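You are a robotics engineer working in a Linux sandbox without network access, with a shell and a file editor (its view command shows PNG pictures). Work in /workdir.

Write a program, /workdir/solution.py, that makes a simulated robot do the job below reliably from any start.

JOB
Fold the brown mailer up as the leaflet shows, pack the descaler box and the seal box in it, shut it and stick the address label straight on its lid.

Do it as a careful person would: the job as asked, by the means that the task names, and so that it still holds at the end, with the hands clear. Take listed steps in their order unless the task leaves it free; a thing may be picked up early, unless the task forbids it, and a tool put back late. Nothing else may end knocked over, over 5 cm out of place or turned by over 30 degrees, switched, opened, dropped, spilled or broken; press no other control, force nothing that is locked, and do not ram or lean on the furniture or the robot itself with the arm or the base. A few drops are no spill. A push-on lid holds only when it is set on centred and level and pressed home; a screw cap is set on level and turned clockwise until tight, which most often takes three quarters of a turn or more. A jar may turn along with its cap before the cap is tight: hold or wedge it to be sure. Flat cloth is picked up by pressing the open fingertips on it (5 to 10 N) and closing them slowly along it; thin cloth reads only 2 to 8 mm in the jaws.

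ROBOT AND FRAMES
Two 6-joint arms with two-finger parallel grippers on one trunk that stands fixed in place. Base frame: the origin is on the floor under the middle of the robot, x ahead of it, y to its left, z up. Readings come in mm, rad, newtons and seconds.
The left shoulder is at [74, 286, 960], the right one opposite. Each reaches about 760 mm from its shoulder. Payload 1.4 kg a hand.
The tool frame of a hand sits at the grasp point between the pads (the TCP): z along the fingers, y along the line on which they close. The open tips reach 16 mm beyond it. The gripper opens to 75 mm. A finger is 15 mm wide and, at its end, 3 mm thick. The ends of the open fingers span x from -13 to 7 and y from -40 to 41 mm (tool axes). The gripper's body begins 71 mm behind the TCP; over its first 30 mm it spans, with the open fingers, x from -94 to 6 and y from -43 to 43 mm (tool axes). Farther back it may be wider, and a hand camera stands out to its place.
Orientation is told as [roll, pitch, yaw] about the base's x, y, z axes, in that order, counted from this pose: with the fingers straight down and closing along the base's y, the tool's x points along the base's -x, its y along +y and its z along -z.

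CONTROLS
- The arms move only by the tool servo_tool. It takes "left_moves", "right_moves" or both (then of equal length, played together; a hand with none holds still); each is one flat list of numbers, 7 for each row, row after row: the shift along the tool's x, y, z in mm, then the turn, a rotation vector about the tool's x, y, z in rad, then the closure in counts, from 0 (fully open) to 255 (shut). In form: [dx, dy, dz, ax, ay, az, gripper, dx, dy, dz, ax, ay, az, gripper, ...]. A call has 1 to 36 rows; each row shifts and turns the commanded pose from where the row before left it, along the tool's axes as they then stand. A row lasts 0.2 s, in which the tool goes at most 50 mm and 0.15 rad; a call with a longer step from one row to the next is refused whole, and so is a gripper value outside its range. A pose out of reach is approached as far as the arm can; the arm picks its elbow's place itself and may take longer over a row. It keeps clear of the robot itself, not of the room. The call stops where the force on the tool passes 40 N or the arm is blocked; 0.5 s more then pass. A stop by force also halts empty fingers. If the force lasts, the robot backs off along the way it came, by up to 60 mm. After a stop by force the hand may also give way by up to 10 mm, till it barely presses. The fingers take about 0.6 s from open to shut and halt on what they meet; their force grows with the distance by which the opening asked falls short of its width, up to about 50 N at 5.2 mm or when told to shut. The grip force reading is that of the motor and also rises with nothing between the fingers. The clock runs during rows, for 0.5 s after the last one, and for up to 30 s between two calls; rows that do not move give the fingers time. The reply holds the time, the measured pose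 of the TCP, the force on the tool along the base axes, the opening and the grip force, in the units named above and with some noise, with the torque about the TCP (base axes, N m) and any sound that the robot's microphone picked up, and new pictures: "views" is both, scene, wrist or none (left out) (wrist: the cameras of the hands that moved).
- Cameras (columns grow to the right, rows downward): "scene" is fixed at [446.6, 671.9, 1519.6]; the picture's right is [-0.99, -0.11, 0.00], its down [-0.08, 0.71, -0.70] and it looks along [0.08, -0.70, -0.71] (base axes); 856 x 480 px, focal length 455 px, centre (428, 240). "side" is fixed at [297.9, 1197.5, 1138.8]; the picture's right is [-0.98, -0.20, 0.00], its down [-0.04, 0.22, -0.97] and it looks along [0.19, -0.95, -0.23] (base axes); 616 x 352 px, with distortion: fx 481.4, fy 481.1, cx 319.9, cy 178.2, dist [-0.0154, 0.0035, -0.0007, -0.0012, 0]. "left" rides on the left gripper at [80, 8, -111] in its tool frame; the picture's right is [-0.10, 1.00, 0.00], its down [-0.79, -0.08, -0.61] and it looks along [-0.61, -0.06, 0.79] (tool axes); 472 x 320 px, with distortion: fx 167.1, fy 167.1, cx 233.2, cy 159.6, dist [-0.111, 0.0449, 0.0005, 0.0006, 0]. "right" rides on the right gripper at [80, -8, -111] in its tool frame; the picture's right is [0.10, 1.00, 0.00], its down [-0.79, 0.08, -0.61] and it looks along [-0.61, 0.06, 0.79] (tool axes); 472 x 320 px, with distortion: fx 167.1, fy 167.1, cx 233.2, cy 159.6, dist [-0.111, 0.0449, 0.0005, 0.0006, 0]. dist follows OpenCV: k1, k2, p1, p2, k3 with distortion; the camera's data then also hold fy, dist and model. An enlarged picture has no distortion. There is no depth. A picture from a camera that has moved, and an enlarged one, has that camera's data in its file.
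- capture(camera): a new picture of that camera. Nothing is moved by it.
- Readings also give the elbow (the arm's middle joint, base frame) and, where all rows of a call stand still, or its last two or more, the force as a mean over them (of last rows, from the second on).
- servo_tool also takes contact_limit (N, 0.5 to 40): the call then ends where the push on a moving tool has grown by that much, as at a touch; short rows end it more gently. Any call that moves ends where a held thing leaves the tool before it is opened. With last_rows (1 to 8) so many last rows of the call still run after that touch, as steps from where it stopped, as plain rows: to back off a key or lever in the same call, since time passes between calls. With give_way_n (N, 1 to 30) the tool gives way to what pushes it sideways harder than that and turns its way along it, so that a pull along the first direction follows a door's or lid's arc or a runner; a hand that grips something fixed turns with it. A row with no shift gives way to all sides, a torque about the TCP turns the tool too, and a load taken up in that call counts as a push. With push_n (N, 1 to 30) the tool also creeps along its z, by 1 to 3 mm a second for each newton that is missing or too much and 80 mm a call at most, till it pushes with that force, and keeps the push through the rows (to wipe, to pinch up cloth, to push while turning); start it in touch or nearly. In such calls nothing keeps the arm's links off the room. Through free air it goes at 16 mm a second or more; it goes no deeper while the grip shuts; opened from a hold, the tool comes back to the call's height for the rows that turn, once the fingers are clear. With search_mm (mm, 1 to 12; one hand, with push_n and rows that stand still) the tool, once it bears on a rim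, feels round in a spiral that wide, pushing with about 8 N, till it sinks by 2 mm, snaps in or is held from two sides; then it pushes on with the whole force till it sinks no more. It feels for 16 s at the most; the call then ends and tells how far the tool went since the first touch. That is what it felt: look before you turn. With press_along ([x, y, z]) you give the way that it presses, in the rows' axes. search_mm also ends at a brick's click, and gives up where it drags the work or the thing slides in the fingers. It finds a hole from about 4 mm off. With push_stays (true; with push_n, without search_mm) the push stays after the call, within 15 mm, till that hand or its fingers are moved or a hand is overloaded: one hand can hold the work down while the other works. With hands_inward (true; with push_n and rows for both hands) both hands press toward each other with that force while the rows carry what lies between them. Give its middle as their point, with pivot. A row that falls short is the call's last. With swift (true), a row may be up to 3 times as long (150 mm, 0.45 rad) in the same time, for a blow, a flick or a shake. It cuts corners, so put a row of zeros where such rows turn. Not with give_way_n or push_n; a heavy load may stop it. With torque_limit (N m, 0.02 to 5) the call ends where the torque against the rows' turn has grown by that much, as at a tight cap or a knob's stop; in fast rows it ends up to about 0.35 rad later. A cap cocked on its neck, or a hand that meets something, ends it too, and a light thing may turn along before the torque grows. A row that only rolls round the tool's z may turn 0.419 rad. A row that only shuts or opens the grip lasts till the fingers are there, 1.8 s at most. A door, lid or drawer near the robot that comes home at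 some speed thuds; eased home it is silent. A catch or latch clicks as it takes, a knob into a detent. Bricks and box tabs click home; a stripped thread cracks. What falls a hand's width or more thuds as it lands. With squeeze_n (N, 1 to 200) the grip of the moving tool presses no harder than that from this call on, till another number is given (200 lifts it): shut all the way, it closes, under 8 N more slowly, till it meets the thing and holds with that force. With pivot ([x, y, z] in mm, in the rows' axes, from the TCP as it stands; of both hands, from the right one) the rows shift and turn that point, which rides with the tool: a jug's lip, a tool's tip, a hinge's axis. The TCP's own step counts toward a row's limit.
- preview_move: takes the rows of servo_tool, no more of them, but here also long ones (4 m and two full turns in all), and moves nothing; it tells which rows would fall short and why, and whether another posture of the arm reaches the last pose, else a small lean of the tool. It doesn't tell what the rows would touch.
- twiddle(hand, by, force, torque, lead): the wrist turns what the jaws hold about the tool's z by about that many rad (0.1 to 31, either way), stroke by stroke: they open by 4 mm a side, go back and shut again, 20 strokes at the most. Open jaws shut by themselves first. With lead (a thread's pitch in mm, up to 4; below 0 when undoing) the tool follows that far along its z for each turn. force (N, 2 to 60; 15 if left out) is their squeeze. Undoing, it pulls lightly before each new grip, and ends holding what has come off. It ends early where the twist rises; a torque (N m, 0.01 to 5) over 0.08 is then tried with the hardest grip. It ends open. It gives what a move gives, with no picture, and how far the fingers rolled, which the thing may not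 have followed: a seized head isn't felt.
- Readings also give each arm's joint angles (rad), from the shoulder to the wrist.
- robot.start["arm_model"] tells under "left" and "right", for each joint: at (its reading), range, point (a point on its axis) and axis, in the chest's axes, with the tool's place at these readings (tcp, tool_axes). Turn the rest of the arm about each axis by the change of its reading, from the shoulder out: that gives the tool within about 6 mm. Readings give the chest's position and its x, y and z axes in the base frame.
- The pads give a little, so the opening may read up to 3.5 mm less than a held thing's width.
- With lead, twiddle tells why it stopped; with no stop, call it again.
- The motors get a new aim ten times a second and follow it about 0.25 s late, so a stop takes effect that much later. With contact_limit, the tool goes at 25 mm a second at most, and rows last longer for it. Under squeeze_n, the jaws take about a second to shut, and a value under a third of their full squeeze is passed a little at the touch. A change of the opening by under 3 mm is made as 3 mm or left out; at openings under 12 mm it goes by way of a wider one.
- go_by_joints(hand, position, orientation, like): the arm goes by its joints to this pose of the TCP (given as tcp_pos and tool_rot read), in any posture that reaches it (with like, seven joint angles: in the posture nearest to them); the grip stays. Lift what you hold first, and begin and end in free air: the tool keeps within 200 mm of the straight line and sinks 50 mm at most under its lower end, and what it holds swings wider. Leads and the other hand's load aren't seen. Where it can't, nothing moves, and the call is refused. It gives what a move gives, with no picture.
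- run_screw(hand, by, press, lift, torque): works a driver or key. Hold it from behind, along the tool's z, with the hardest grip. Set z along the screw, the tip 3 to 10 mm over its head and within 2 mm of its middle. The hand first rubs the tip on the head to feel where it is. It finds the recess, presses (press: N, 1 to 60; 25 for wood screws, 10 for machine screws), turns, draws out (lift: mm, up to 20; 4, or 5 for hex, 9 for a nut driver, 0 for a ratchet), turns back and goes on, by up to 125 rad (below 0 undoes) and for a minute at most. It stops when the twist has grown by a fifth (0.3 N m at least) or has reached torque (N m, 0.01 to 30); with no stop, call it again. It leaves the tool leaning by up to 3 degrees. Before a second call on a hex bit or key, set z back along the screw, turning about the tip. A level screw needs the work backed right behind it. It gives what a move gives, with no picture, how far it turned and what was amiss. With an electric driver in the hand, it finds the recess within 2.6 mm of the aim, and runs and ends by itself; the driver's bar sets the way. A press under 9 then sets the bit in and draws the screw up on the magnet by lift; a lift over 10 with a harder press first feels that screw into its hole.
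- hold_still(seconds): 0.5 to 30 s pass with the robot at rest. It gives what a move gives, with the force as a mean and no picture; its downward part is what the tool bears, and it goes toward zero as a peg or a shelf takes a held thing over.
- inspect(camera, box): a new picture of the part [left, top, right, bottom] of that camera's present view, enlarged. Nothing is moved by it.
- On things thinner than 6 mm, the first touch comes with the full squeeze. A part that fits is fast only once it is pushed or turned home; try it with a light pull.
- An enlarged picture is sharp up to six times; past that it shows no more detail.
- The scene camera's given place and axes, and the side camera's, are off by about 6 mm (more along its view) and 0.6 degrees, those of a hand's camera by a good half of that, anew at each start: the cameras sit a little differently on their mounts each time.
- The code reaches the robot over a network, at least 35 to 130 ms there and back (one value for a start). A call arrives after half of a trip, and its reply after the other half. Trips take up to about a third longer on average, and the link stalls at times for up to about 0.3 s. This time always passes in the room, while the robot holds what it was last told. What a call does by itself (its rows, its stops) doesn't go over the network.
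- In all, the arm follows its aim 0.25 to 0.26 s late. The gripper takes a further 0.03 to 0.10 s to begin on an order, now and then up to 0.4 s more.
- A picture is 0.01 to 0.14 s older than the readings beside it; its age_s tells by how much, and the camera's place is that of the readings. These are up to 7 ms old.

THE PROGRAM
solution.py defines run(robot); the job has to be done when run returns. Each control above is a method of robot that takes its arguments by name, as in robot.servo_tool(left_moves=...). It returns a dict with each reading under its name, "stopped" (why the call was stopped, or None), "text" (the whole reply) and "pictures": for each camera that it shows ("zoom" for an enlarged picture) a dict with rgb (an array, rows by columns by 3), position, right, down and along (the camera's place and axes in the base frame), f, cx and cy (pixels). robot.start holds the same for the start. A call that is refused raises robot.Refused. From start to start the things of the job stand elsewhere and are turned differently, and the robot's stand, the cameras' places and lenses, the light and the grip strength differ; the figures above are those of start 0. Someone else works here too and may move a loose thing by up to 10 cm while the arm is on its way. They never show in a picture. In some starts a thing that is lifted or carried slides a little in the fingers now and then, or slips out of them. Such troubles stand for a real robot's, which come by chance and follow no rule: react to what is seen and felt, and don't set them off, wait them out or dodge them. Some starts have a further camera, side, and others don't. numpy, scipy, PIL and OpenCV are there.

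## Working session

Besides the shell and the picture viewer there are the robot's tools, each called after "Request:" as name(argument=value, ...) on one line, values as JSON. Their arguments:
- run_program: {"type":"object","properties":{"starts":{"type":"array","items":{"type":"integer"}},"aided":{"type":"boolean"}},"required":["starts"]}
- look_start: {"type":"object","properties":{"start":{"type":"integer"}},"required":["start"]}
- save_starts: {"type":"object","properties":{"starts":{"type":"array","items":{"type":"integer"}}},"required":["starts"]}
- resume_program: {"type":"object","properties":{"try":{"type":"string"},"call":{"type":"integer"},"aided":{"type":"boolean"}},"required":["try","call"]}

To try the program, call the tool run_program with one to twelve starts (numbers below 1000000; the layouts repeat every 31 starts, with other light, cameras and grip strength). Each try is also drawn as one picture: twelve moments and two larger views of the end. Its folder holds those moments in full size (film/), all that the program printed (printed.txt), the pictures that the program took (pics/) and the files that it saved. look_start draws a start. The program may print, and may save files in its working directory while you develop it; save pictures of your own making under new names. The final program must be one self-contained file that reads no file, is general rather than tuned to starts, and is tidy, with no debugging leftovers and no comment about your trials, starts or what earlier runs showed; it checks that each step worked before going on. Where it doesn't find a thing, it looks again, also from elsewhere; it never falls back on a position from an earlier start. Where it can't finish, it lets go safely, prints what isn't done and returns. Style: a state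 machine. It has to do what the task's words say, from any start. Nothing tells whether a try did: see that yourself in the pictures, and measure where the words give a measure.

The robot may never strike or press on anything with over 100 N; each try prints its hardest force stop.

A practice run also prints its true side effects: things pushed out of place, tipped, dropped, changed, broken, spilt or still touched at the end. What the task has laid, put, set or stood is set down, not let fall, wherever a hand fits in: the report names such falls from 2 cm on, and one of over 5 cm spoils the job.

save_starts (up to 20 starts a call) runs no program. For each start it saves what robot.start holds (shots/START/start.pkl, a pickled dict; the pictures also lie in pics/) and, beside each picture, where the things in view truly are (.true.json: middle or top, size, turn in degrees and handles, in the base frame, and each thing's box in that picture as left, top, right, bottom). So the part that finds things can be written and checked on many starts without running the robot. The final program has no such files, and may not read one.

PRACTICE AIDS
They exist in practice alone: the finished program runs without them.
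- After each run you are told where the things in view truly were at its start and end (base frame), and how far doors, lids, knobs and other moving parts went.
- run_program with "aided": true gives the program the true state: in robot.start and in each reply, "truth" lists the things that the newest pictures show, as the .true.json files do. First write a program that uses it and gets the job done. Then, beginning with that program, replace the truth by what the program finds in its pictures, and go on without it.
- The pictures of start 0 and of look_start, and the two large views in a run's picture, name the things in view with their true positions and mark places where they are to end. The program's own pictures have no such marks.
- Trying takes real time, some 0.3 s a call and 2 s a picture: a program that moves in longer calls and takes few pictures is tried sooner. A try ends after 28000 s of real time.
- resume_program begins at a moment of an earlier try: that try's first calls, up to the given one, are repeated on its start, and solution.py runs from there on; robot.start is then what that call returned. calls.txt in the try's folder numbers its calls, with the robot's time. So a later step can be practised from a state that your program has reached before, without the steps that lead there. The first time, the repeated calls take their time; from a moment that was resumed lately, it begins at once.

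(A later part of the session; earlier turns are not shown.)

```bash
cd /workdir && cat src/geometry.py src/arms.py
```

```text
import re
from collections import Counter

import cv2
import numpy as np
from scipy.ndimage import gaussian_filter1d, map_coordinates
from scipy.optimize import least_squares
from scipy.spatial.transform import Rotation

# ---------------------------------------------------------------- geometry (mm, N; degrees where named so)

TABLE = 740.0
X, Y, Z = np.eye(3)


def vec(*values):
    return np.array(values, float)


def unit(v):
    return np.asarray(v, float) / np.linalg.norm(v)


def rotation(vector):
    return cv2.Rodrigues(np.array(vector, float))[0]


def rotation_vector(matrix):
    return Rotation.from_matrix(matrix).as_rotvec()


def about(axis, degrees):
    return rotation(unit(axis) * np.radians(degrees))


def polar(degrees):
    return np.cos(np.radians(degrees)), np.sin(np.radians(degrees))


def wrap(degrees, period=360.0):
    return (degrees + period / 2) % period - period / 2


def tool_axes(fingers, flat_side):
    """Axes of a hand whose fingers point one way and whose flat (camera) side faces another."""
    z = unit(fingers)
    x = unit(flat_side - z * (z @ flat_side))
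    return np.column_stack([x, np.cross(z, x), z])


class Frame:
    """A place on the table: an origin, turned about the vertical by yaw degrees."""

    def __init__(self, x, y, yaw, z=TABLE):
        self.origin, self.yaw, self.axes = vec(x, y, z), float(yaw), about(Z, yaw)

    def __call__(self, *point):
        return self.origin + np.asarray(point if len(point) == 3 else point[0], float) @ self.axes.T

    def local(self, point):
        return (point - self.origin) @ self.axes

    def moved(self, dx, dy, turn):
        other = Frame(self.origin[0] + dx, self.origin[1] + dy, self.yaw + turn, self.origin[2])
        other.axes = about(Z, turn) @ self.axes
        return other

    def within(self, x, y, z=0.0, turn=0.0):
        """A level place that is given in this one's axes."""
        x, y, z = self(x, y, z)
        return Frame(x, y, self.yaw + turn, z)

    def raised(self, height, pivot=(0, 0, 0), turn=np.eye(3)):
        """This place lifted off the table, and tilted about one of its points by a turn in its own axes."""
        other = Frame(0, 0, self.yaw)
        other.origin, other.axes = self(pivot - turn @ pivot) + height * Z, self.axes @ turn
        return other


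class Trouble(Exception):
    """A step did not go as it should."""
from geometry import *

# ---------------------------------------------------------------- the arms

SHOULDER = {"left": vec(60, 300, 960), "right": vec(60, -300, 960)}
UPPER_ARM, FOREARM, WRIST, HAND, HAND_OFFSET, ELBOW_BEND = 264.0, 252.3, 74.0, 166.5, 43.3, 0.2402
JOINT_LOW = vec(-2.583, -1.536, 0.49, -1.536, 0.035, -2.059)
JOINT_HIGH = vec(2.583, 2.059, 3.054, 1.536, 3.107, 2.059)
SERVO_GIVE = 1e-3 / vec(80, 80, 80, 10, 10, 10)  # rad per N mm, seen in the readings
LINK_GIVE = 1e-3 * np.radians([0.05, 0.03, 0.02, 0.55, 0.8, 0.6])  # rad per N mm, not seen in them
JOINT_PLAY = np.radians([0.12, 0.03, 0, 0, 0.03, 0.05])
MOST_STRAIN = 0.15  # rad; a joint that stays much farther than this behind its aim counts as blocked
MOST_LIFT = 42.0  # mm; so does a lightly loaded hand that ends much farther than this from its aim
BLOCKED = 4.5  # N, more than the joints' friction explains
OPEN = 75.0
TIP = vec(0, 0, 16)


def arm_points(side, q):
    """Tool position and axes, and the shoulder, elbow and two wrist points, at these joint angles."""
    out = vec(np.cos(q[0]), np.sin(q[0]), 0)
    across = vec(-out[1], out[0], 0)

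    def link(angle):
        return np.sin(angle) * out + np.cos(angle) * Z

    pitch = q[1] + q[2] + q[3]
    shoulder = SHOULDER[side] + 20 * out
    elbow = shoulder + UPPER_ARM * link(q[1])
    wrist = elbow + FOREARM * link(q[1] + q[2] - ELBOW_BEND)
    knuckle = wrist + WRIST * link(pitch)
    z = link(pitch) * np.sin(q[4]) - across * np.cos(q[4])
    y0 = link(pitch) * np.cos(q[4]) + across * np.sin(q[4])
    x0 = link(pitch + np.pi / 2)
    x, y = x0 * np.cos(q[5]) + y0 * np.sin(q[5]), y0 * np.cos(q[5]) - x0 * np.sin(q[5])
    return knuckle + HAND * z + HAND_OFFSET * x, np.array([x, y, z]).T, (shoulder, elbow, wrist, knuckle)


def arm_joints(side, position, axes, straightest=0.0):
    """Joint angles that put the tool there; for a pose too far away the elbow is as straight as is allowed."""
    x, z = axes[:, 0], axes[:, 2]
    knuckle = position - HAND * z - HAND_OFFSET * x - SHOULDER[side]
    heading = np.arctan2(knuckle[1], knuckle[0])
    out = vec(np.cos(heading), np.sin(heading), 0)
    across = vec(-out[1], out[0], 0)
    pitch = np.arctan2(z @ out, z[2]) % (2 * np.pi)
    swing = np.arccos(np.clip(-z @ across, -1, 1))
    r, h = knuckle @ out - 20 - WRIST * np.sin(pitch), knuckle[2] - WRIST * np.cos(pitch)
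    elbow = np.arccos(np.clip((r * r + h * h - UPPER_ARM**2 - FOREARM**2) / (2 * UPPER_ARM * FOREARM), -1, np.cos(straightest)))
    lift = np.arctan2(r, h) - np.arctan2(FOREARM * np.sin(elbow), UPPER_ARM + FOREARM * np.cos(elbow))
    x0 = np.cos(pitch) * out - np.sin(pitch) * Z
    y0 = (np.sin(pitch) * out + np.cos(pitch) * Z) * np.cos(swing) + across * np.sin(swing)
    return vec(heading, lift, elbow + ELBOW_BEND, pitch - lift - elbow - ELBOW_BEND, swing, np.arctan2(x @ y0, x @ x0))


def joint_room(q):
    return min((q - JOINT_LOW).min(), (JOINT_HIGH - q).min())


def jacobian(side, q, at):
    """Motion (shift over turn) of a point of the tool for each joint."""
    position, axes, (shoulder, elbow, wrist, knuckle) = arm_points(side, q)
    across = vec(-np.sin(q[0]), np.cos(q[0]), 0)
    spin = np.array([Z, across, across, across, np.cross(knuckle - wrist, across) / WRIST, axes[:, 2]])
    levers = position + axes @ at - np.array([SHOULDER[side], shoulder, elbow, wrist, knuckle, knuckle])
    return np.vstack([np.cross(spin, levers).T, spin.T])


def sag(side, q):
    """How far the hand's weight bends the wrist."""
    return LINK_GIVE * vec(0, 0, 0, 1, 1, 0) * jacobian(side, q, vec(-30, 0, -120))[2] * -8.8


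def arm_spheres(side, q, gap):
    """Rows of x, y, z, radius that cover an arm."""
    position, axes, (shoulder, elbow, wrist, knuckle) = arm_points(side, q)
    back = np.cross(knuckle - wrist, vec(-np.sin(q[0]), np.cos(q[0]), 0)) / WRIST
    rods = [(shoulder, elbow, 42, 7), (elbow, wrist, 40, 8), (wrist, knuckle, 34, 3),
            (knuckle + 25 * back, knuckle + 60 * back, 32, 2), (wrist + 25 * back, wrist + 55 * back, 28, 2)]
    hand = [((-43, 0, -180), (-43, 0, -100), 30, 4), ((0, 0, -118), (70, 0, -118), 12, 4), ((87, 0, -118),) * 2 + (22, 1)]
    hand += [((-82, y, -78), (-8, y, -78), 17, 4) for y in (-28, 0, 28)]
    for s in (-1, 1):
        y = s * gap / 2
        hand += [((-88, y + s * 13, -58), (-6, y + s * 13, -58), 15, 5), ((-50, y + s * 9, -40), (-4, y + s * 9, -36), 12, 3),
                 ((-22, y + s * 6, -16), (-2, y + s * 6, -16), 10, 2), ((-6, y + s * 3, -2), (0, y + s, 10), 8, 2)]
    rods += [(position + axes @ a, position + axes @ b, r, n) for a, b, r, n in hand]
    return np.vstack([np.c_[np.linspace(a, b, n), np.full(n, r)] for a, b, r, n in rods])


def gap_between(a, b):
    return (np.linalg.norm(a[:, None, :3] - b[None, :, :3], axis=2) - a[:, None, 3] - b[None, :, 3]).min()


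def gap_to_trunk(spheres):
    s = spheres[5:]
    return (np.hypot(np.maximum(s[:, 0] - 178, 0), np.maximum(abs(s[:, 2] - 850) - 50, 0)) - s[:, 3]).min()


class Goal:
    """Where a point of the tool is to be, how the tool is turned, its opening, and the force it exerts there."""

    def __init__(self, point, axes, gap=0.0, at=TIP, force=(0, 0, 0)):
        self.point, self.axes, self.gap = np.array(point, float), axes, float(gap)
        self.at, self.force = np.array(at, float), np.array(force, float)

    @property
    def position(self):
        return self.point - self.axes @ self.at

    def but(self, **changes):
        return Goal(**{**vars(self), **changes})

    def shifted(self, shift, **changes):
        return self.but(point=self.point + shift, **changes)

    def held_at(self, at):
        return self.but(point=self.position + self.axes @ at, at=at)

    def turned(self, centre, turn, **changes):
        return self.but(point=centre + turn @ (self.point - centre), axes=turn @ self.axes).but(**changes)

    def carried(self, start, end, **changes):
        """This goal, moved along with a thing from one frame to another."""
        return self.but(point=end(start.local(self.point)), axes=end.axes @ start.axes.T @ self.axes, **changes)

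    def toward(self, other, t):
        start = self.held_at(other.at)
        return other.but(point=start.point + t * (other.point - start.point), force=start.force + t * (other.force - start.force),
                         axes=start.axes @ rotation(t * rotation_vector(start.axes.T @ other.axes)))


class Arm:
    """One arm: its readings, its present aim, and how its true pose differs from the read one."""

    holding, adrift, load = False, False, np.zeros((0, 4))

    def __init__(self, side, reply):
        self.side = side
        self.errors = np.zeros(17)  # joint zeros, shift and tilt of the shoulder, shift and turn of the camera
        self.read(reply)
        self.resync()

    @property
    def loaded(self):
        return self.holding and len(self.load) > 0

    def unload(self):
        self.holding, self.load = False, Arm.load

    def read(self, reply):
        axes = Rotation.from_euler("xyz", reply[self.side + "_tool_rot"]).as_matrix() * [-1, 1, -1]
        self.joints = arm_joints(self.side, vec(*reply[self.side + "_tcp_pos"]), axes)
        self.gap, self.posture = reply[self.side + "_finger_gap"], list(reply[self.side + "_joint angles"])
        self.wrench = np.r_[reply[self.side + "_contact_force"], 1000 * vec(*reply[self.side + "_ft_torque"])]

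    def resync(self):
        """Takes the aim from the readings: it lies as far beyond the joints as it must to make the force that is read."""
        force = -self.wrench[:3] * (np.linalg.norm(self.wrench[:3]) > BLOCKED)
        self.aim, self.trim = self.joints + SERVO_GIVE * (force @ jacobian(self.side, self.joints, np.zeros(3))[:3]), np.zeros(6)
        self.goal = Goal(*self.pose(), gap=getattr(self, "goal", self).gap, at=np.zeros(3))

    def bent(self, joints):
        strain = self.aim - joints
        return joints + sag(self.side, joints) - strain * LINK_GIVE / SERVO_GIVE - JOINT_PLAY * np.tanh(strain / 0.003)

    def pose_at(self, bent, errors):
        position, axes, _ = arm_points(self.side, bent + errors[:6])
        tilt, base = rotation([*errors[9:11], 0]), SHOULDER[self.side]
        return base + errors[6:9] + tilt @ (position - base), tilt @ axes

    def pose(self):
        return self.pose_at(self.bent(self.joints), self.errors)

    def point(self, at=TIP):
        position, axes = self.pose()
        return position + axes @ at

    def joints_for(self, goal):
        tilt, base = rotation([*self.errors[9:11], 0]), SHOULDER[self.side]
        q = arm_joints(self.side, base + (goal.position - base - self.errors[6:9]) @ tilt, tilt.T @ goal.axes, 0.29) - self.errors[:6]
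        return q - sag(self.side, q)

    def aim_for(self, goal):
        q = self.joints_for(goal)
        torques = goal.force @ jacobian(self.side, q, goal.at)[:3]
        strain = abs(SERVO_GIVE * torques + self.trim).max()
        aim = q + ((SERVO_GIVE + LINK_GIVE) * torques + self.trim) * MOST_STRAIN / max(strain, MOST_STRAIN)
        return np.clip(aim, JOINT_LOW + 0.01, JOINT_HIGH - 0.01)

    def strain(self, goal):
        """How far the aim for a goal lies from where the hand is."""
        return np.linalg.norm(arm_points(self.side, self.aim_for(goal))[0] - arm_points(self.side, self.joints)[0])

    def goal_at(self, joints, **rest):
        return Goal(*self.pose_at(joints + sag(self.side, joints), self.errors), at=np.zeros(3), **rest)

    def reaches(self, goal):
        """Whether the arm comes at least near to a goal."""
        joints = self.joints_for(goal)
        return joint_room(joints) > -0.15 and np.linalg.norm(self.goal_at(joints).position - goal.position) < 20

    def spheres(self, joints=None, gap=None):
        """Spheres that cover the arm and its load, as it stands or at other joint angles."""
        joints = (self.joints if joints is None else joints) + self.errors[:6]
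        spheres = arm_spheres(self.side, joints, self.gap if gap is None else gap)
        if self.loaded:
            position, axes, _ = arm_points(self.side, joints)
            spheres = np.vstack([spheres, np.c_[position + self.load[:, :3] @ axes.T, self.load[:, 3]]])
        return spheres + [*self.errors[6:9], 0]

    def push(self):
        """The force that the tool exerts, reckoned from how far the joints stay behind their aim."""
        weight = 1 / vec(1, 1.5, 1.5, 0.25, 0.15, 0.15)
        lever = jacobian(self.side, self.joints, self.goal.at)[:3].T
        return np.linalg.lstsq(lever * weight[:, None], (self.aim - self.joints) / SERVO_GIVE * weight, rcond=None)[0]

    def miss(self, pressed=()):
        """Shift and turn from the true pose to the goal, without the shift along the directions pressed."""
        position, axes = self.pose()
        shift = self.goal.point - position - axes @ self.goal.at
        for direction in pressed:
            shift -= unit(direction) * (shift @ unit(direction))
        return np.r_[shift, rotation_vector(self.goal.axes @ axes.T)]

    def correct(self, pressed=(), gain=1.0):
        weight = vec(1, 1, 1, 150, 150, 150)
        motion = jacobian(self.side, self.joints, self.goal.at) * weight[:, None]
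        change = np.linalg.solve(motion.T @ motion + 25.0**2 * np.eye(6), motion.T @ (weight * self.miss(pressed)))
        limit = vec(0.04, 0.04, 0.05, 0.15, 0.15, 0.1)
        self.trim = np.clip(self.trim + gain * change, -limit, limit)


class Hands:
    """Moves both arms, in true coordinates."""

    def __init__(self, robot):
        self.robot, self.heard = robot, ""
        self.arms = {side: Arm(side, robot.start) for side in SHOULDER}

    def __getitem__(self, side):
        return self.arms[side]

    def take(self, reply):
        for arm in self.arms.values():
            arm.read(reply)
        self.heard += reply.get("heard") or ""
        return reply

    def anchor(self, side):
        """Commands the pose that an arm is in, so that its aim is known exactly again; if that is refused, the aim is estimated."""
        arm = self[side]
        arm.resync()
        joints, (position, axes, _) = arm.joints, arm_points(side, arm.joints)
        try:
            reply = self.robot.go_by_joints(hand=side, position=position.tolist(), like=arm.posture,
                                            orientation=Rotation.from_matrix(axes * [-1, 1, -1]).as_euler("xyz").tolist())
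            arm.aim, arm.adrift = joints, bool(self.take(reply)["stopped"])
        except self.robot.Refused:
            arm.adrift = True

    def move(self, speed=150.0, turn=35.0, dwell=0, options=None, **paths):
        """Each hand named goes straight from goal to goal; speed in mm and turn in degrees a second."""
        paths = {side: path if isinstance(path, list) else [path] for side, path in paths.items()}
        steps = {side: [] for side in paths}
        last = {side: self[side].goal for side in paths}
        for k in range(max(map(len, paths.values()))):
            goals = {side: path[min(k, len(path) - 1)] for side, path in paths.items()}
            seconds = 0.01
            for side, goal in goals.items():
                a, b = (arm_points(side, self[side].aim_for(g)) for g in (last[side], goal))
                seconds = max(seconds, np.linalg.norm(a[0] - b[0]) / speed,
                              np.degrees(np.linalg.norm(rotation_vector(a[1].T @ b[1]))) / turn)
            count = int(np.ceil(seconds / 0.2))
            for side, goal in goals.items():
                steps[side] += [last[side].toward(goal, (i + 1) / count) for i in range(count)]
            last = goals
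        self.play({side: goals + goals[-1:] * dwell for side, goals in steps.items()}, options or {})

    def rows_for(self, steps):
        """The rows that take the hands through their goals: for each hand, the row itself and the aim and goal at its end."""
        rows, aims = [], {side: self[side].aim for side in steps}
        for index, goals in enumerate(dict(zip(steps, row)) for row in zip(*steps.values())):
            targets, legs = {side: self[side].aim_for(goal) for side, goal in goals.items()}, {}
            for side in steps:
                if not self[side].reaches(goals[side]):
                    raise Trouble(f"the {side} hand cannot reach {goals[side].point.round()}")
                (p0, r0, _), (p1, r1, _) = arm_points(side, aims[side]), arm_points(side, targets[side])
                legs[side] = (p1 - p0) @ r0, rotation_vector(r0.T @ r1)
            count = int(max(max(np.linalg.norm(shift) / 49, np.linalg.norm(turn) / 0.148) for shift, turn in legs.values())) + 1
            for i in range(count):
                rows.append({side: ([*(shift @ rotation(turn * i / count) / count), *(turn / count),
                                     round(255 * (1 - np.clip(goals[side].gap / OPEN, 0, 1)))],
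                                    aims[side] + (targets[side] - aims[side]) * (i + 1) / count, goals[side])
                             for side, (shift, turn) in legs.items()} | {"step": index, "whole": i == count - 1})
            aims = targets
        return rows

    def play(self, steps, options, retries=1):
        """Sends the rows. Where a call is cut short, the hands take up their aims again and go on from there, once."""
        rows = self.rows_for(steps)
        while rows:
            size = max(i for i, row in enumerate(rows[:36]) if row["whole"]) + 1
            batch, rows = rows[:size], rows[size:]
            moves = {side + "_moves": [float(v) for row in batch for v in row[side][0]] for side in steps}
            reply = self.take(self.robot.servo_tool(views="none", **moves, **options))
            for side in steps:
                _, self[side].aim, self[side].goal = batch[-1][side]
            cut = reply["stopped"] or next((reply[key] for key in reply if "out of reach" in key), None)
            if cut:
                idle = {side: (arm.goal, arm.trim) for side, arm in self.arms.items() if side not in steps and reply["stopped"]}
                for side in [*steps, *idle]:
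                    self.anchor(side)
                for side, (goal, self[side].trim) in idle.items():
                    self.move(speed=80, **{side: goal})
                near = all(np.linalg.norm(self[side].point(goals[-1].at) - goals[-1].point) < 12 for side, goals in steps.items())
                lost = [side for side in steps if "left the tool" in cut and side in cut.split(":")[0] and self[side].holding]
                for side in lost:
                    self[side].unload()
                if lost or not (retries or near):
                    raise Trouble(f"a move was cut short: {cut}")
                if retries:
                    row = re.search(r"row (\d+)", cut)
                    step = batch[min(int(row[1]), size) - 1 if row else -1]["step"]
                    self.play({side: goals[step:] for side, goals in steps.items()}, options, retries - 1)
                return

    def settle(self, side, pressed=(), within=0.7, tries=4):
        """Corrects the aim until the hand is at its goal, other than along the directions it presses."""
        arm = self[side]
        for _ in range(tries):
            miss, trim = arm.miss(pressed), arm.trim
            if np.linalg.norm(miss[:3]) < within and np.linalg.norm(miss[3:]) < 0.02:
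                break
            arm.correct(pressed)
            self.move(dwell=1, **{side: arm.goal})
            if (arm.push() - arm.goal.force) @ unit(miss[:3]) > BLOCKED:
                arm.trim = trim
                self.move(**{side: arm.goal})
                break

    def track(self, side, goals, pressed=(), speed=60.0):
        """Follows the goals one by one, correcting the aim on the way."""
        for goal in goals:
            self.move(speed=speed, **{side: goal})
            self[side].correct(pressed(goal) if callable(pressed) else pressed, gain=0.6)

    def press(self, dwell=1, **forces):
        """Each hand named exerts a force from where it now is."""
        for side in forces:
            self[side].trim = np.zeros(6)
        self.move(speed=80, dwell=dwell, **{side: self[side].goal.but(point=self[side].point(self[side].goal.at), force=force) for side, force in forces.items()})

    def wait(self, seconds=0.5):
        self.take(self.robot.hold_still(seconds=seconds))
```

```bash
cd /workdir && cat src/skills.py src/mailer.py
```

```text
from seeing import *

# ---------------------------------------------------------------- what both hands know how to do

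CREASE_MOMENT = 0.9  # N mm for each mm of a crease's length
LEAFLET_FOOT = vec(660, -10)  # the leaflet's easel takes up the table beyond this corner
U, V = X, Y
OTHER = {"left": "right", "right": "left"}
DETOURS = sorted((vec(aside, -lift, fold, lift - fold, 0, 0) for aside in (0, 0.3, 0.6) for lift in (0, 0.15, 0.3, 0.5, 0.75)
                  for fold in (0, 0.35, -0.3)), key=np.linalg.norm)


def leaning(along_u, along_v, flat_side):
    """Axes of a hand whose fingers point down and by so many degrees along u and v."""
    return tool_axes(vec(np.tan(np.radians(along_u)), np.tan(np.radians(along_v)), -1), flat_side)


def touching(point, axes, direction, gap=0.0, force=0.0, finger=None):
    """The goal in which the foremost part of the fingertips, or of the one on that side, meets a point and pushes."""
    sides = (-1, 1) if finger is None else (np.sign(axes[:, 1] @ finger),)
    corners = np.array([(x, s * (gap / 2 + y), TIP[2]) for x in (-7, 7) for s in sides for y in (0, 3)])
    lead = corners @ axes.T @ direction
    weights = np.exp(lead - lead.max())
    return Goal(point, axes, gap, weights @ corners / weights.sum(), force * direction)


class Skills:
    def __init__(self, robot):
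        self.hands = Hands(robot)
        self.eyes = Eyes(self.hands)
        self.mailer, self.held, self.at_work, self.calibrated = None, None, (), False
        self.parking = {side: min((vec(-SIGN[side] * heading, 0.0, 1.65, 1.35, np.pi / 2, 0) for heading in (0.8, 1.2, 1.6, 2.0)),
                                  key=lambda joints: self.eyes.share_hidden(arm_spheres(side, joints, OPEN))) for side in SIGN}

    def clearance(self, side, joints, gap, things):
        """The least distance of an arm from the robot, the table, the things on the board and the spheres given."""
        spheres = self.hands[side].spheres(joints, gap)
        beside_board = np.hypot(np.maximum(spheres[:, 1] - 30, 0), np.maximum(spheres[:, 2] - TABLE - 90, 0))
        return min(gap_to_trunk(spheres), gap_between(spheres, things),
                   (np.minimum(spheres[:, 2] - TABLE, beside_board) - spheres[:, 3]).min())

    def in_the_way(self, side):
        return np.vstack([self.hands[OTHER[side]].spheres()] + ([self.mailer.spheres()] if self.mailer else []))

    def room(self, side, goals, blocks=(), things=None, slack=0.0):
        """The least room of an arm in any of the goals: to the robot, table, blocks and spheres,
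        and, with some slack if given, to its own limits, at 100 mm a radian."""
        arm, least = self.hands[side], np.inf
        for goal in goals:
            joints = arm.joints_for(goal)
            miss = np.linalg.norm(arm.goal_at(joints).position - goal.position)
            least = min(least, 100 * min(joint_room(joints) - 0.06, np.sin(joints[4]) - 0.15) - miss + slack)
            if least < -12:
                break
            spheres = arm.spheres(joints, goal.gap)
            thick = spheres[spheres[:, 3] > 11]
            before_leaflet = np.maximum(LEAFLET_FOOT[0] + (thick[:, 2] - TABLE) / 2 - thick[:, 0], LEAFLET_FOOT[1] - thick[:, 1])
            least = min(least, gap_to_trunk(spheres) - 10, (np.minimum(thick[:, 2] - TABLE, before_leaflet) - thick[:, 3]).min(),
                        np.inf if things is None else gap_between(spheres, things) - 10,
                        *(block.gaps(thick).min() for block in blocks))
        return least

    def lookout(self, side, target, distance, unlike=None):
        """Takes a hand to where its camera sees a point from above, if told so from another side than before, and gives that view;
        where it cannot get, the scene camera has to do."""
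        ray, things, choices = about(Y, -12) @ Z, self.in_the_way(side), []
        for heading in range(0, 360, 30):
            for slant, bearing in [(0, 0)] + [(slant, bearing) for slant in (15, 30, 45) for bearing in range(0, 360, 45)]:
                tilt = about(vec(*polar(bearing), 0), slant)
                axes = tilt @ tool_axes(-Z, vec(*polar(heading), 0)) @ about(Y, 12)
                goal = Goal(target - distance * axes @ ray, axes, OPEN, CAMERA_PLACE[side])
                room = self.room(side, [goal])
                if room > 5:
                    room = min(room, self.clearance(side, self.hands[side].joints_for(goal), OPEN, things) - 15)
                novelty = 0 if unlike is None else min(30, np.degrees(np.arccos(np.clip(-tilt[:, 2] @ unit(target - unlike), -1, 1))))
                choices.append((min(room, 25) - slant / 3 + novelty / 2 - 100 * (room < 5), goal))
        merit, goal = max(choices, key=lambda choice: choice[0])
        if merit < -50:
            self.park(side)
            return self.eyes.scene_view(target, distance)
        self.swing(side, goal.held_at(TIP))
        self.hands.wait()
        return self.eyes.hand_view(side)

    def swing(self, side, goal):
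        """Takes a hand through free air, by way of the joints, with the least detour that keeps it clear."""
        arm, things = self.hands[side], self.in_the_way(side)
        if arm.adrift:
            self.hands.anchor(side)
        start, end, share = arm.joints_for(arm.goal), arm.joints_for(goal), np.linspace(0, 1, 13)[:, None]
        gap, best = max(arm.gap, goal.gap), (-np.inf, None)
        for detour in DETOURS:
            path = start + (end - start) * share + np.sin(np.pi * share) * detour * [-SIGN[side], 1, 1, 1, 1, 1]
            path[1:-1] = np.clip(path[1:-1], JOINT_LOW + 0.08, JOINT_HIGH - 0.08)
            gaps = np.array([self.clearance(side, joints, gap, things) for joints in path])
            spare = (gaps - np.minimum(20, np.minimum(gaps[0] + 60 * share, gaps[-1] + 60 * (1 - share))[:, 0] - 3)).min()
            best = max(best, (spare, path), key=lambda pair: pair[0])
            if spare >= 0:
                break
        arm.trim = np.zeros(6)
        count = 2 if abs(end - start).max() < 0.9 else 1
        self.hands.move(speed=240, turn=42, **{side: [arm.goal_at(joints, gap=goal.gap) for joints in best[1][count:-1:count]] + [goal]})

    def park(self, *sides):
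        for side in sides:
            if not self.parked(side):
                self.swing(side, self.hands[side].goal_at(self.parking[side], gap=0 if self.hands[side].loaded else OPEN))

    def parked(self, side):
        return abs(self.hands[side].joints - self.parking[side]).max() < 0.2

    def look(self, doubts=(), drift=8.0, least=0.2):
        """Measures where the mailer lies, and the creases in doubt, with every camera that may see it."""
        views = [self.eyes.scene_view(self.mailer.place(0, 30, 0), 300)] + [self.eyes.hand_view(side) for side in SIGN if not self.parked(side)]
        mailer, share, sure = fit_thing(views, self.mailer, dict(doubts), drift)
        self.note_look(views, mailer, share, sure)
        if share < least:
            raise Trouble("the mailer does not look as it should")
        self.mailer = mailer
        if self.held:
            self.note_hold(*self.held[:2])

    def lies_at(self, spot, within):
        return np.linalg.norm(self.mailer.place.origin - spot.origin) < within

    def note_hold(self, side, spot):
        """Notes where a spot of the floor, and the mailer's heading, lie in the hand that holds it."""
        position, axes = self.hands[side].pose()
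        self.held = side, spot, (self.mailer.place(spot) - position) @ axes, self.mailer.place.axes[:, 0] @ axes

    def follow(self):
        """Takes the mailer's place from the hand that holds it."""
        side, spot, point, heading = self.held
        position, axes = self.hands[side].pose()
        yaw = self.mailer.place.yaw + wrap(np.degrees(np.arctan2(*(axes @ heading)[1::-1])) - self.mailer.place.yaw)
        self.mailer.place = Frame(*(position + axes @ point - about(Z, yaw) @ spot)[:2], yaw)

    def pin(self, side, point, axes, force=14.0, way=None):
        """Presses the fingertips down on a point; they come from above and behind, or the way given."""
        hands, goal = self.hands, touching(point, axes, -Z, force=force)
        free = goal.but(force=(0, 0, 0))
        self.swing(side, free.shifted(90 * unit(Z - axes[:, 2]) if way is None else way))
        hands.move(speed=100, **{side: free.shifted(6 * Z)})
        hands.settle(side, within=2)
        hands.move(speed=25, **{side: goal.but(force=-1.5 * Z)})
        hands.move(speed=80, **{side: goal})

    def drag(self, side, target):
        """Draws the mailer along with the hand that pins it."""
        arm, place = self.hands[side], self.mailer.place
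        pinned = arm.goal.shifted(target - place.origin)
        self.hands.move(speed=80, **{side: [arm.goal.but(force=-6 * Z), pinned.but(force=2.6 * unit(target - place.origin) - 6 * Z)]})
        self.hands.settle(side, pressed=[Z], within=2)
        self.hands.move(**{side: pinned})
        self.mailer.place = Frame(*target[:2], place.yaw)

    def lift_off(self, side, way=None):
        """Takes the strain off an arm, sideways first, and draws the hand back."""
        arm = self.hands[side]
        free = Goal(*arm.pose(), arm.goal.gap, np.zeros(3)).held_at(arm.goal.at)
        way = 90 * unit(Z - free.axes[:, 2]) if way is None else way
        arm.trim = np.zeros(6)
        self.hands.move(speed=100, **{side: [free.but(force=Z * min(0, arm.goal.force[2]))] * 2 + [free, free.shifted(way)]})

    def let_go(self, side, gap=36, way=None):
        """Takes the strain off an arm, opens its fingers and draws it back: the way given, or else up and away."""
        arm = self.hands[side]
        free = Goal(*arm.pose(), arm.goal.gap, np.zeros(3))
        other = self.hands[OTHER[side]].spheres()
        least = min(20, gap_between(arm.spheres(), other))

        def clear(way):
            return all(arm.reaches(goal) and gap_between(arm.spheres(arm.joints_for(goal)), other) > least - 3
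                       for goal in (free.shifted(way / 3), free.shifted(way)))

        if way is None:
            ways = [78 * unit(Z - free.axes[:, 2]), -70 * free.axes[:, 2], 70 * Z, 60 * unit(SHOULDER[side] + 300 * Z - free.point)]
            way = next(filter(clear, ways), 0 * Z)
        arm.trim, arm.holding = np.zeros(6), arm.loaded
        self.hands.move(speed=80, **{side: free})
        self.hands.move(dwell=2, **{side: free.but(gap=gap)})
        self.hands.move(**{side: free.shifted(way, gap=gap)})

    def release(self):
        """The hand that holds the mailer lets it go."""
        held, self.held = self.held, None
        if held:
            self.let_go(held[0])

    def clear_hands(self):
        """Both hands let go of the mailer and go to rest; what one carries, it keeps."""
        for side, arm in self.hands.arms.items():
            if not self.parked(side) and not (self.held and self.held[0] == side):
                self.let_go(side, 0 if arm.loaded else min(OPEN, arm.gap + 24))
        self.release()
        self.park("left", "right")

    def scoop(self, side, panel, edge, axes, degrees, push, gap=OPEN, follow=1.0, curl=0.0):
        """Lifts a panel off the table: the pad of one open finger presses against its edge and rises with it."""
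        hands, place = self.hands, self.mailer.place
        _, hinge, outward, _ = PANELS[panel]
        hinge = place(*(vec(*edge) - outward[:2] * ((vec(*edge) - hinge) @ outward[:2])), CARD / 2)
        outward = place.axes @ outward
        lowest = touching(hinge, axes, -Z, gap).at
        at = vec(lowest[0], np.sign(axes[:, 1] @ outward) * gap / 2, TIP[2])
        goal = Goal(place(*edge, max(0, (axes @ (at - lowest))[2])), axes, gap, at)
        beside = goal.shifted(7 * outward)
        self.swing(side, beside.shifted(60 * unit(Z - axes[:, 2])))
        hands.move(speed=100, **{side: beside.shifted(8 * Z)})
        hands.settle(side, within=1.5)
        hands.move(speed=40, **{side: [beside.but(force=-3 * Z), goal.but(force=-3 * Z - push * outward)]})
        self.show("on edge", side)
        lift, crease = CREASE_MOMENT * crease_length(panel) / np.linalg.norm(goal.point - hinge), np.cross(outward, Z)
        path = []
        for angle in np.linspace(0, degrees, 7)[1:]:
            turn = about(crease, angle)
            point = hinge + turn @ (goal.point - hinge) * (1 - curl * (angle / degrees) ** 2)
            force = turn @ ((1 + lift * min(1, angle / 15)) * Z - push * outward)
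            path.append(goal.but(point=point, axes=about(crease, follow * angle) @ axes, force=force))
        hands.move(speed=200, turn=42, **{side: path})
        self.show("scooped", side)
        eased = hands[side].goal.but(force=(0, 0, 0))
        hands.move(speed=60, **{side: [eased, eased.shifted(turn @ (25 * outward + 10 * Z))]})

    def pushing(self, panel, spot, axes, angle, gap=0.0, off=0.0, finger=None):
        """The goal in which the fingertips hold a panel at an angle by a spot on its underside, or stand off from it."""
        _, hinge, outward, _ = PANELS[panel]
        turn, shift = Mailer(self.mailer.place, {**self.mailer.angles, panel: angle}).poses()[panel]
        force = 0.0 if off else CREASE_MOMENT * crease_length(panel) / ((vec(*spot) - hinge) @ outward[:2])
        return touching(turn @ vec(*spot, -off) + shift, axes, turn[:, 2], gap, force, finger)

    def calibration_goals(self, side, count):
        """Postures, as unlike each other as can be, from which the hand's camera sees the blank."""
        arm, place, choices = self.hands[side], self.mailer.place, []
        dice = np.random.default_rng(0)
        for _ in range(100000):
            if len(choices) == 150:
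                break
            point = place(dice.uniform(-170, 130), dice.uniform(-170, 200), dice.uniform(45, 130))
            axes = rotation(vec(dice.uniform(-0.9, 0.9), dice.uniform(-0.8, 0.3), 0)) @ about(Z, dice.uniform(-150, 150)) @ tool_axes(-Z, -X)
            goal = Goal(point, axes, OPEN)
            eye, look = goal.position + axes @ CAMERA_PLACE[side], axes @ CAMERA_AXES[side][:, 2]
            if look[2] > -0.55 or np.linalg.norm(eye + look * (TABLE - eye[2]) / look[2] - place(0, 50, 0)) > 150:
                continue
            joints = arm.joints_for(goal)
            spheres = arm_spheres(side, joints, OPEN)
            floor = TABLE + np.where(spheres[:, 1] < 90, 115, 35)
            if joint_room(joints) > 0.15 and gap_to_trunk(spheres) > 30 and (spheres[:, 2] - spheres[:, 3] > floor).all():
                choices.append((joints, goal))
        weight = vec(2, 1.5, 1, 1, 1.3, 0.5)
        chosen = [min(choices, key=lambda choice: abs(choice[0][4] - np.pi / 2) + abs(choice[0][5]) - 2 * joint_room(choice[0]))]
        while len(chosen) < count:
            chosen.append(max(choices, key=lambda choice: min(np.linalg.norm((choice[0] - c[0]) * weight) for c in chosen)))
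        return [chosen[0][1]] + [goal for _, goal in sorted(chosen[1:], key=lambda choice: choice[0][5])]

    def calibrate(self):
        """Measures the arms' and the cameras' errors against the flat blank."""
        hands, eyes = self.hands, self.eyes
        eyes.scene_error = np.zeros(6), eyes.scene.position
        for side in SIGN:
            hands[side].errors = np.zeros_like(hands[side].errors)
        scene = eyes.scene_view(self.mailer.place(0, 70, 0), 330)
        in_scene, _ = find_blank(scene.camera)
        place, sightings, mounts = in_scene, [], {}
        self.mailer = Mailer(place)
        for side in SIGN:
            arm, shots = hands[side], []
            goals = self.calibration_goals(side, 11)
            for goal in goals:
                self.swing(side, goal)
                hands.wait()
                camera = eyes.picture(side)
                shots.append((camera, joints_of_picture(arm, camera)))
            self.park(side)
            brightest = shots[0][0].placed(np.zeros(3), np.eye(3))
            brightest.image = np.percentile([camera.image for camera, _ in shots], 75, axis=0)
            mounts[side] = fit_mount(side, brightest)
            if mounts[side] is None:
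                raise Trouble(f"the {side} hand's fingers were not seen")
            hidden = hand_mask(in_hand(brightest, side, mounts[side]), OPEN)
            for camera, joints in shots:
                pivot = arm.pose_at(joints, arm.errors)[0]
                found = locate_camera(true_camera(arm, camera, joints, arm.errors), place, hidden, pivot)
                if found:
                    seen = found[0].placed(place.local(found[0].position), place.axes.T @ found[0].axes)
                    sightings.append((side, joints, place.local(pivot), seen, found[1]))
                    place, misses = fit_arms(hands, sightings, mounts, place)
            if sum(sighting[0] == side for sighting in sightings) < 7 or np.median(misses) > 2.5:
                raise Trouble(f"the {side} arm could not be measured against the blank")
        pivot, (after, _) = in_scene.origin, find_blank(eyes.scene_view(in_scene(0, 70, 0), 330).camera)
        if np.linalg.norm(after.origin - pivot) > 6 or abs(after.yaw - in_scene.yaw) > 2:
            raise Trouble("the mailer was moved while the arms were measured")
        rough = np.r_[place.origin - pivot, 0, 0, np.radians(place.yaw - in_scene.yaw)]
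        points, ways = blank_outline()
        moved = scene.camera.moved(rough, pivot)
        fit = fit_camera(moved, moved.warmth(), place(points), ways @ place.axes.T, place.origin,
                         vec(3, 3, 10, 0.012, 0.012, 0.005), (6, 4, 3, 2), scene.hidden | moved.dark(2))
        true, given = moved.moved(fit[0], place.origin), eyes.scene
        eyes.scene_error = np.r_[true.position - given.position, rotation_vector(true.axes @ scene.camera.axes.T @ rotation(eyes.scene_error[0][3:]))], given.position
        self.mailer, self.calibrated = Mailer(place), True
from geometry import *

# ---------------------------------------------------------------- the mailer
# Its own axes: u to its right, v toward its lid, from the middle of its floor.

CARD = 3.0
WALL = 63.0
HALF_DEPTH, HALF_WIDTH, EAR_HINGE, WING_HINGE = 61.5, 98.3, 94.8, 87.0
LID_HINGE, FLAP_HINGE, FLAP_EDGE, SIDE_EDGE = 124.4, 244.6, 303.0, 230.3
SIGN = {"left": -1, "right": 1}


def symmetric(half):
    return half + [(-u, v) for u, v in half[::-1]]


def panel_table():
    """name: (parent, a point of the hinge, the way in which the panel lies from it, corners)"""
    ear = [(EAR_HINGE, 64.5), (149, 64.5), (153, 68.5), (153, 106), (129, 120), (EAR_HINGE, 122)]
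    wing = [(WING_HINGE, 128), (100, 131), (115, 140), (130, 158), (142, 178), (142, 220), (WING_HINGE, 238)]
    panels = {
        "floor": (None, (0, 0), Y, symmetric([(HALF_WIDTH, -HALF_DEPTH), (HALF_WIDTH, HALF_DEPTH)])),
        "front": ("floor", (0, -HALF_DEPTH), -Y, symmetric([(95, -LID_HINGE), (95, -HALF_DEPTH)])),
        "back": ("floor", (0, HALF_DEPTH), Y, symmetric([(95, HALF_DEPTH), (95, LID_HINGE)])),
        "lid": ("back", (0, LID_HINGE), Y, symmetric([(88, LID_HINGE), (88, FLAP_HINGE)])),
        "flap": ("lid", (0, FLAP_HINGE), Y, symmetric([(83, FLAP_HINGE), (83, 283), (77, 297), (63, FLAP_EDGE)])),
    }
    for side, s in SIGN.items():
        for name, parent, hinge, corners in (
                ("front ear", "front", EAR_HINGE, [(u, -v) for u, v in ear[::-1]]),
                ("back ear", "back", EAR_HINGE, ear),
                ("wing", "lid", WING_HINGE, wing),
                ("outer", "floor", HALF_WIDTH, [(HALF_WIDTH, -63), (161.4, -63), (161.4, 63), (HALF_WIDTH, 63)]),
                ("rim", f"{side} outer", 161.4, [(161.4, -59), (168.2, -59), (168.2, 59), (161.4, 59)]),
                ("inner", f"{side} rim", 168.2, [(168.2, -59), (230, -56), (230, 56), (168.2, 59)])):
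            panels[f"{side} {name}"] = parent, (s * hinge, 0), s * X, [(s * u, v) for u, v in corners[::s]]
    return panels


PANELS = panel_table()


def crease_length(panel):
    _, _, outward, corners = PANELS[panel]
    return np.ptp(np.array(corners) @ np.cross(outward, Z)[:2])


def panel_poses(angles):
    """For each panel the turn and shift that take its points from the flat blank to the folded mailer."""
    poses = {}
    for name, (parent, hinge, outward, _) in PANELS.items():
        turn, shift = poses.get(parent, (np.eye(3), np.zeros(3)))
        fold, pivot = about(np.cross(outward, Z), angles.get(name, 0.0)), vec(*hinge, CARD / 2)
        poses[name] = turn @ fold, shift + turn @ (pivot - fold @ pivot)
    return poses


def blank_outline(step=3.0):
    """Points on the flat blank's upper edge, and the way along the edge (card on the left) at each."""
    lines = [[(11, -124.4), (95, -124.4)], [(95, -122), (129, -120), (153, -106), (153, -68.5)],
             [(168.2, -59), (230, -56), (230, -48)], [(230, -17), (230, 17)], [(230, 48), (230, 56), (168.2, 59)],
             [(153, 68.5), (153, 106), (129, 120), (105, 121.4)], [(115, 140), (130, 158), (142, 178), (142, 220), (90, 237)],
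             [(83, 247), (83, 283), (77, 297), (63, 303), (0, 303)]]
    points, ways = [], []
    for line in lines + [[(-u, v) for u, v in line[::-1]] for line in lines]:
        for a, b in zip(line, line[1:]):
            a, b = vec(*a, CARD), vec(*b, CARD)
            count = max(1, int(np.linalg.norm(b - a) / step))
            points += [a + (b - a) * (i + 0.5) / count for i in range(count)]
            ways += [unit(b - a)] * count
    return np.array(points), np.array(ways)
```

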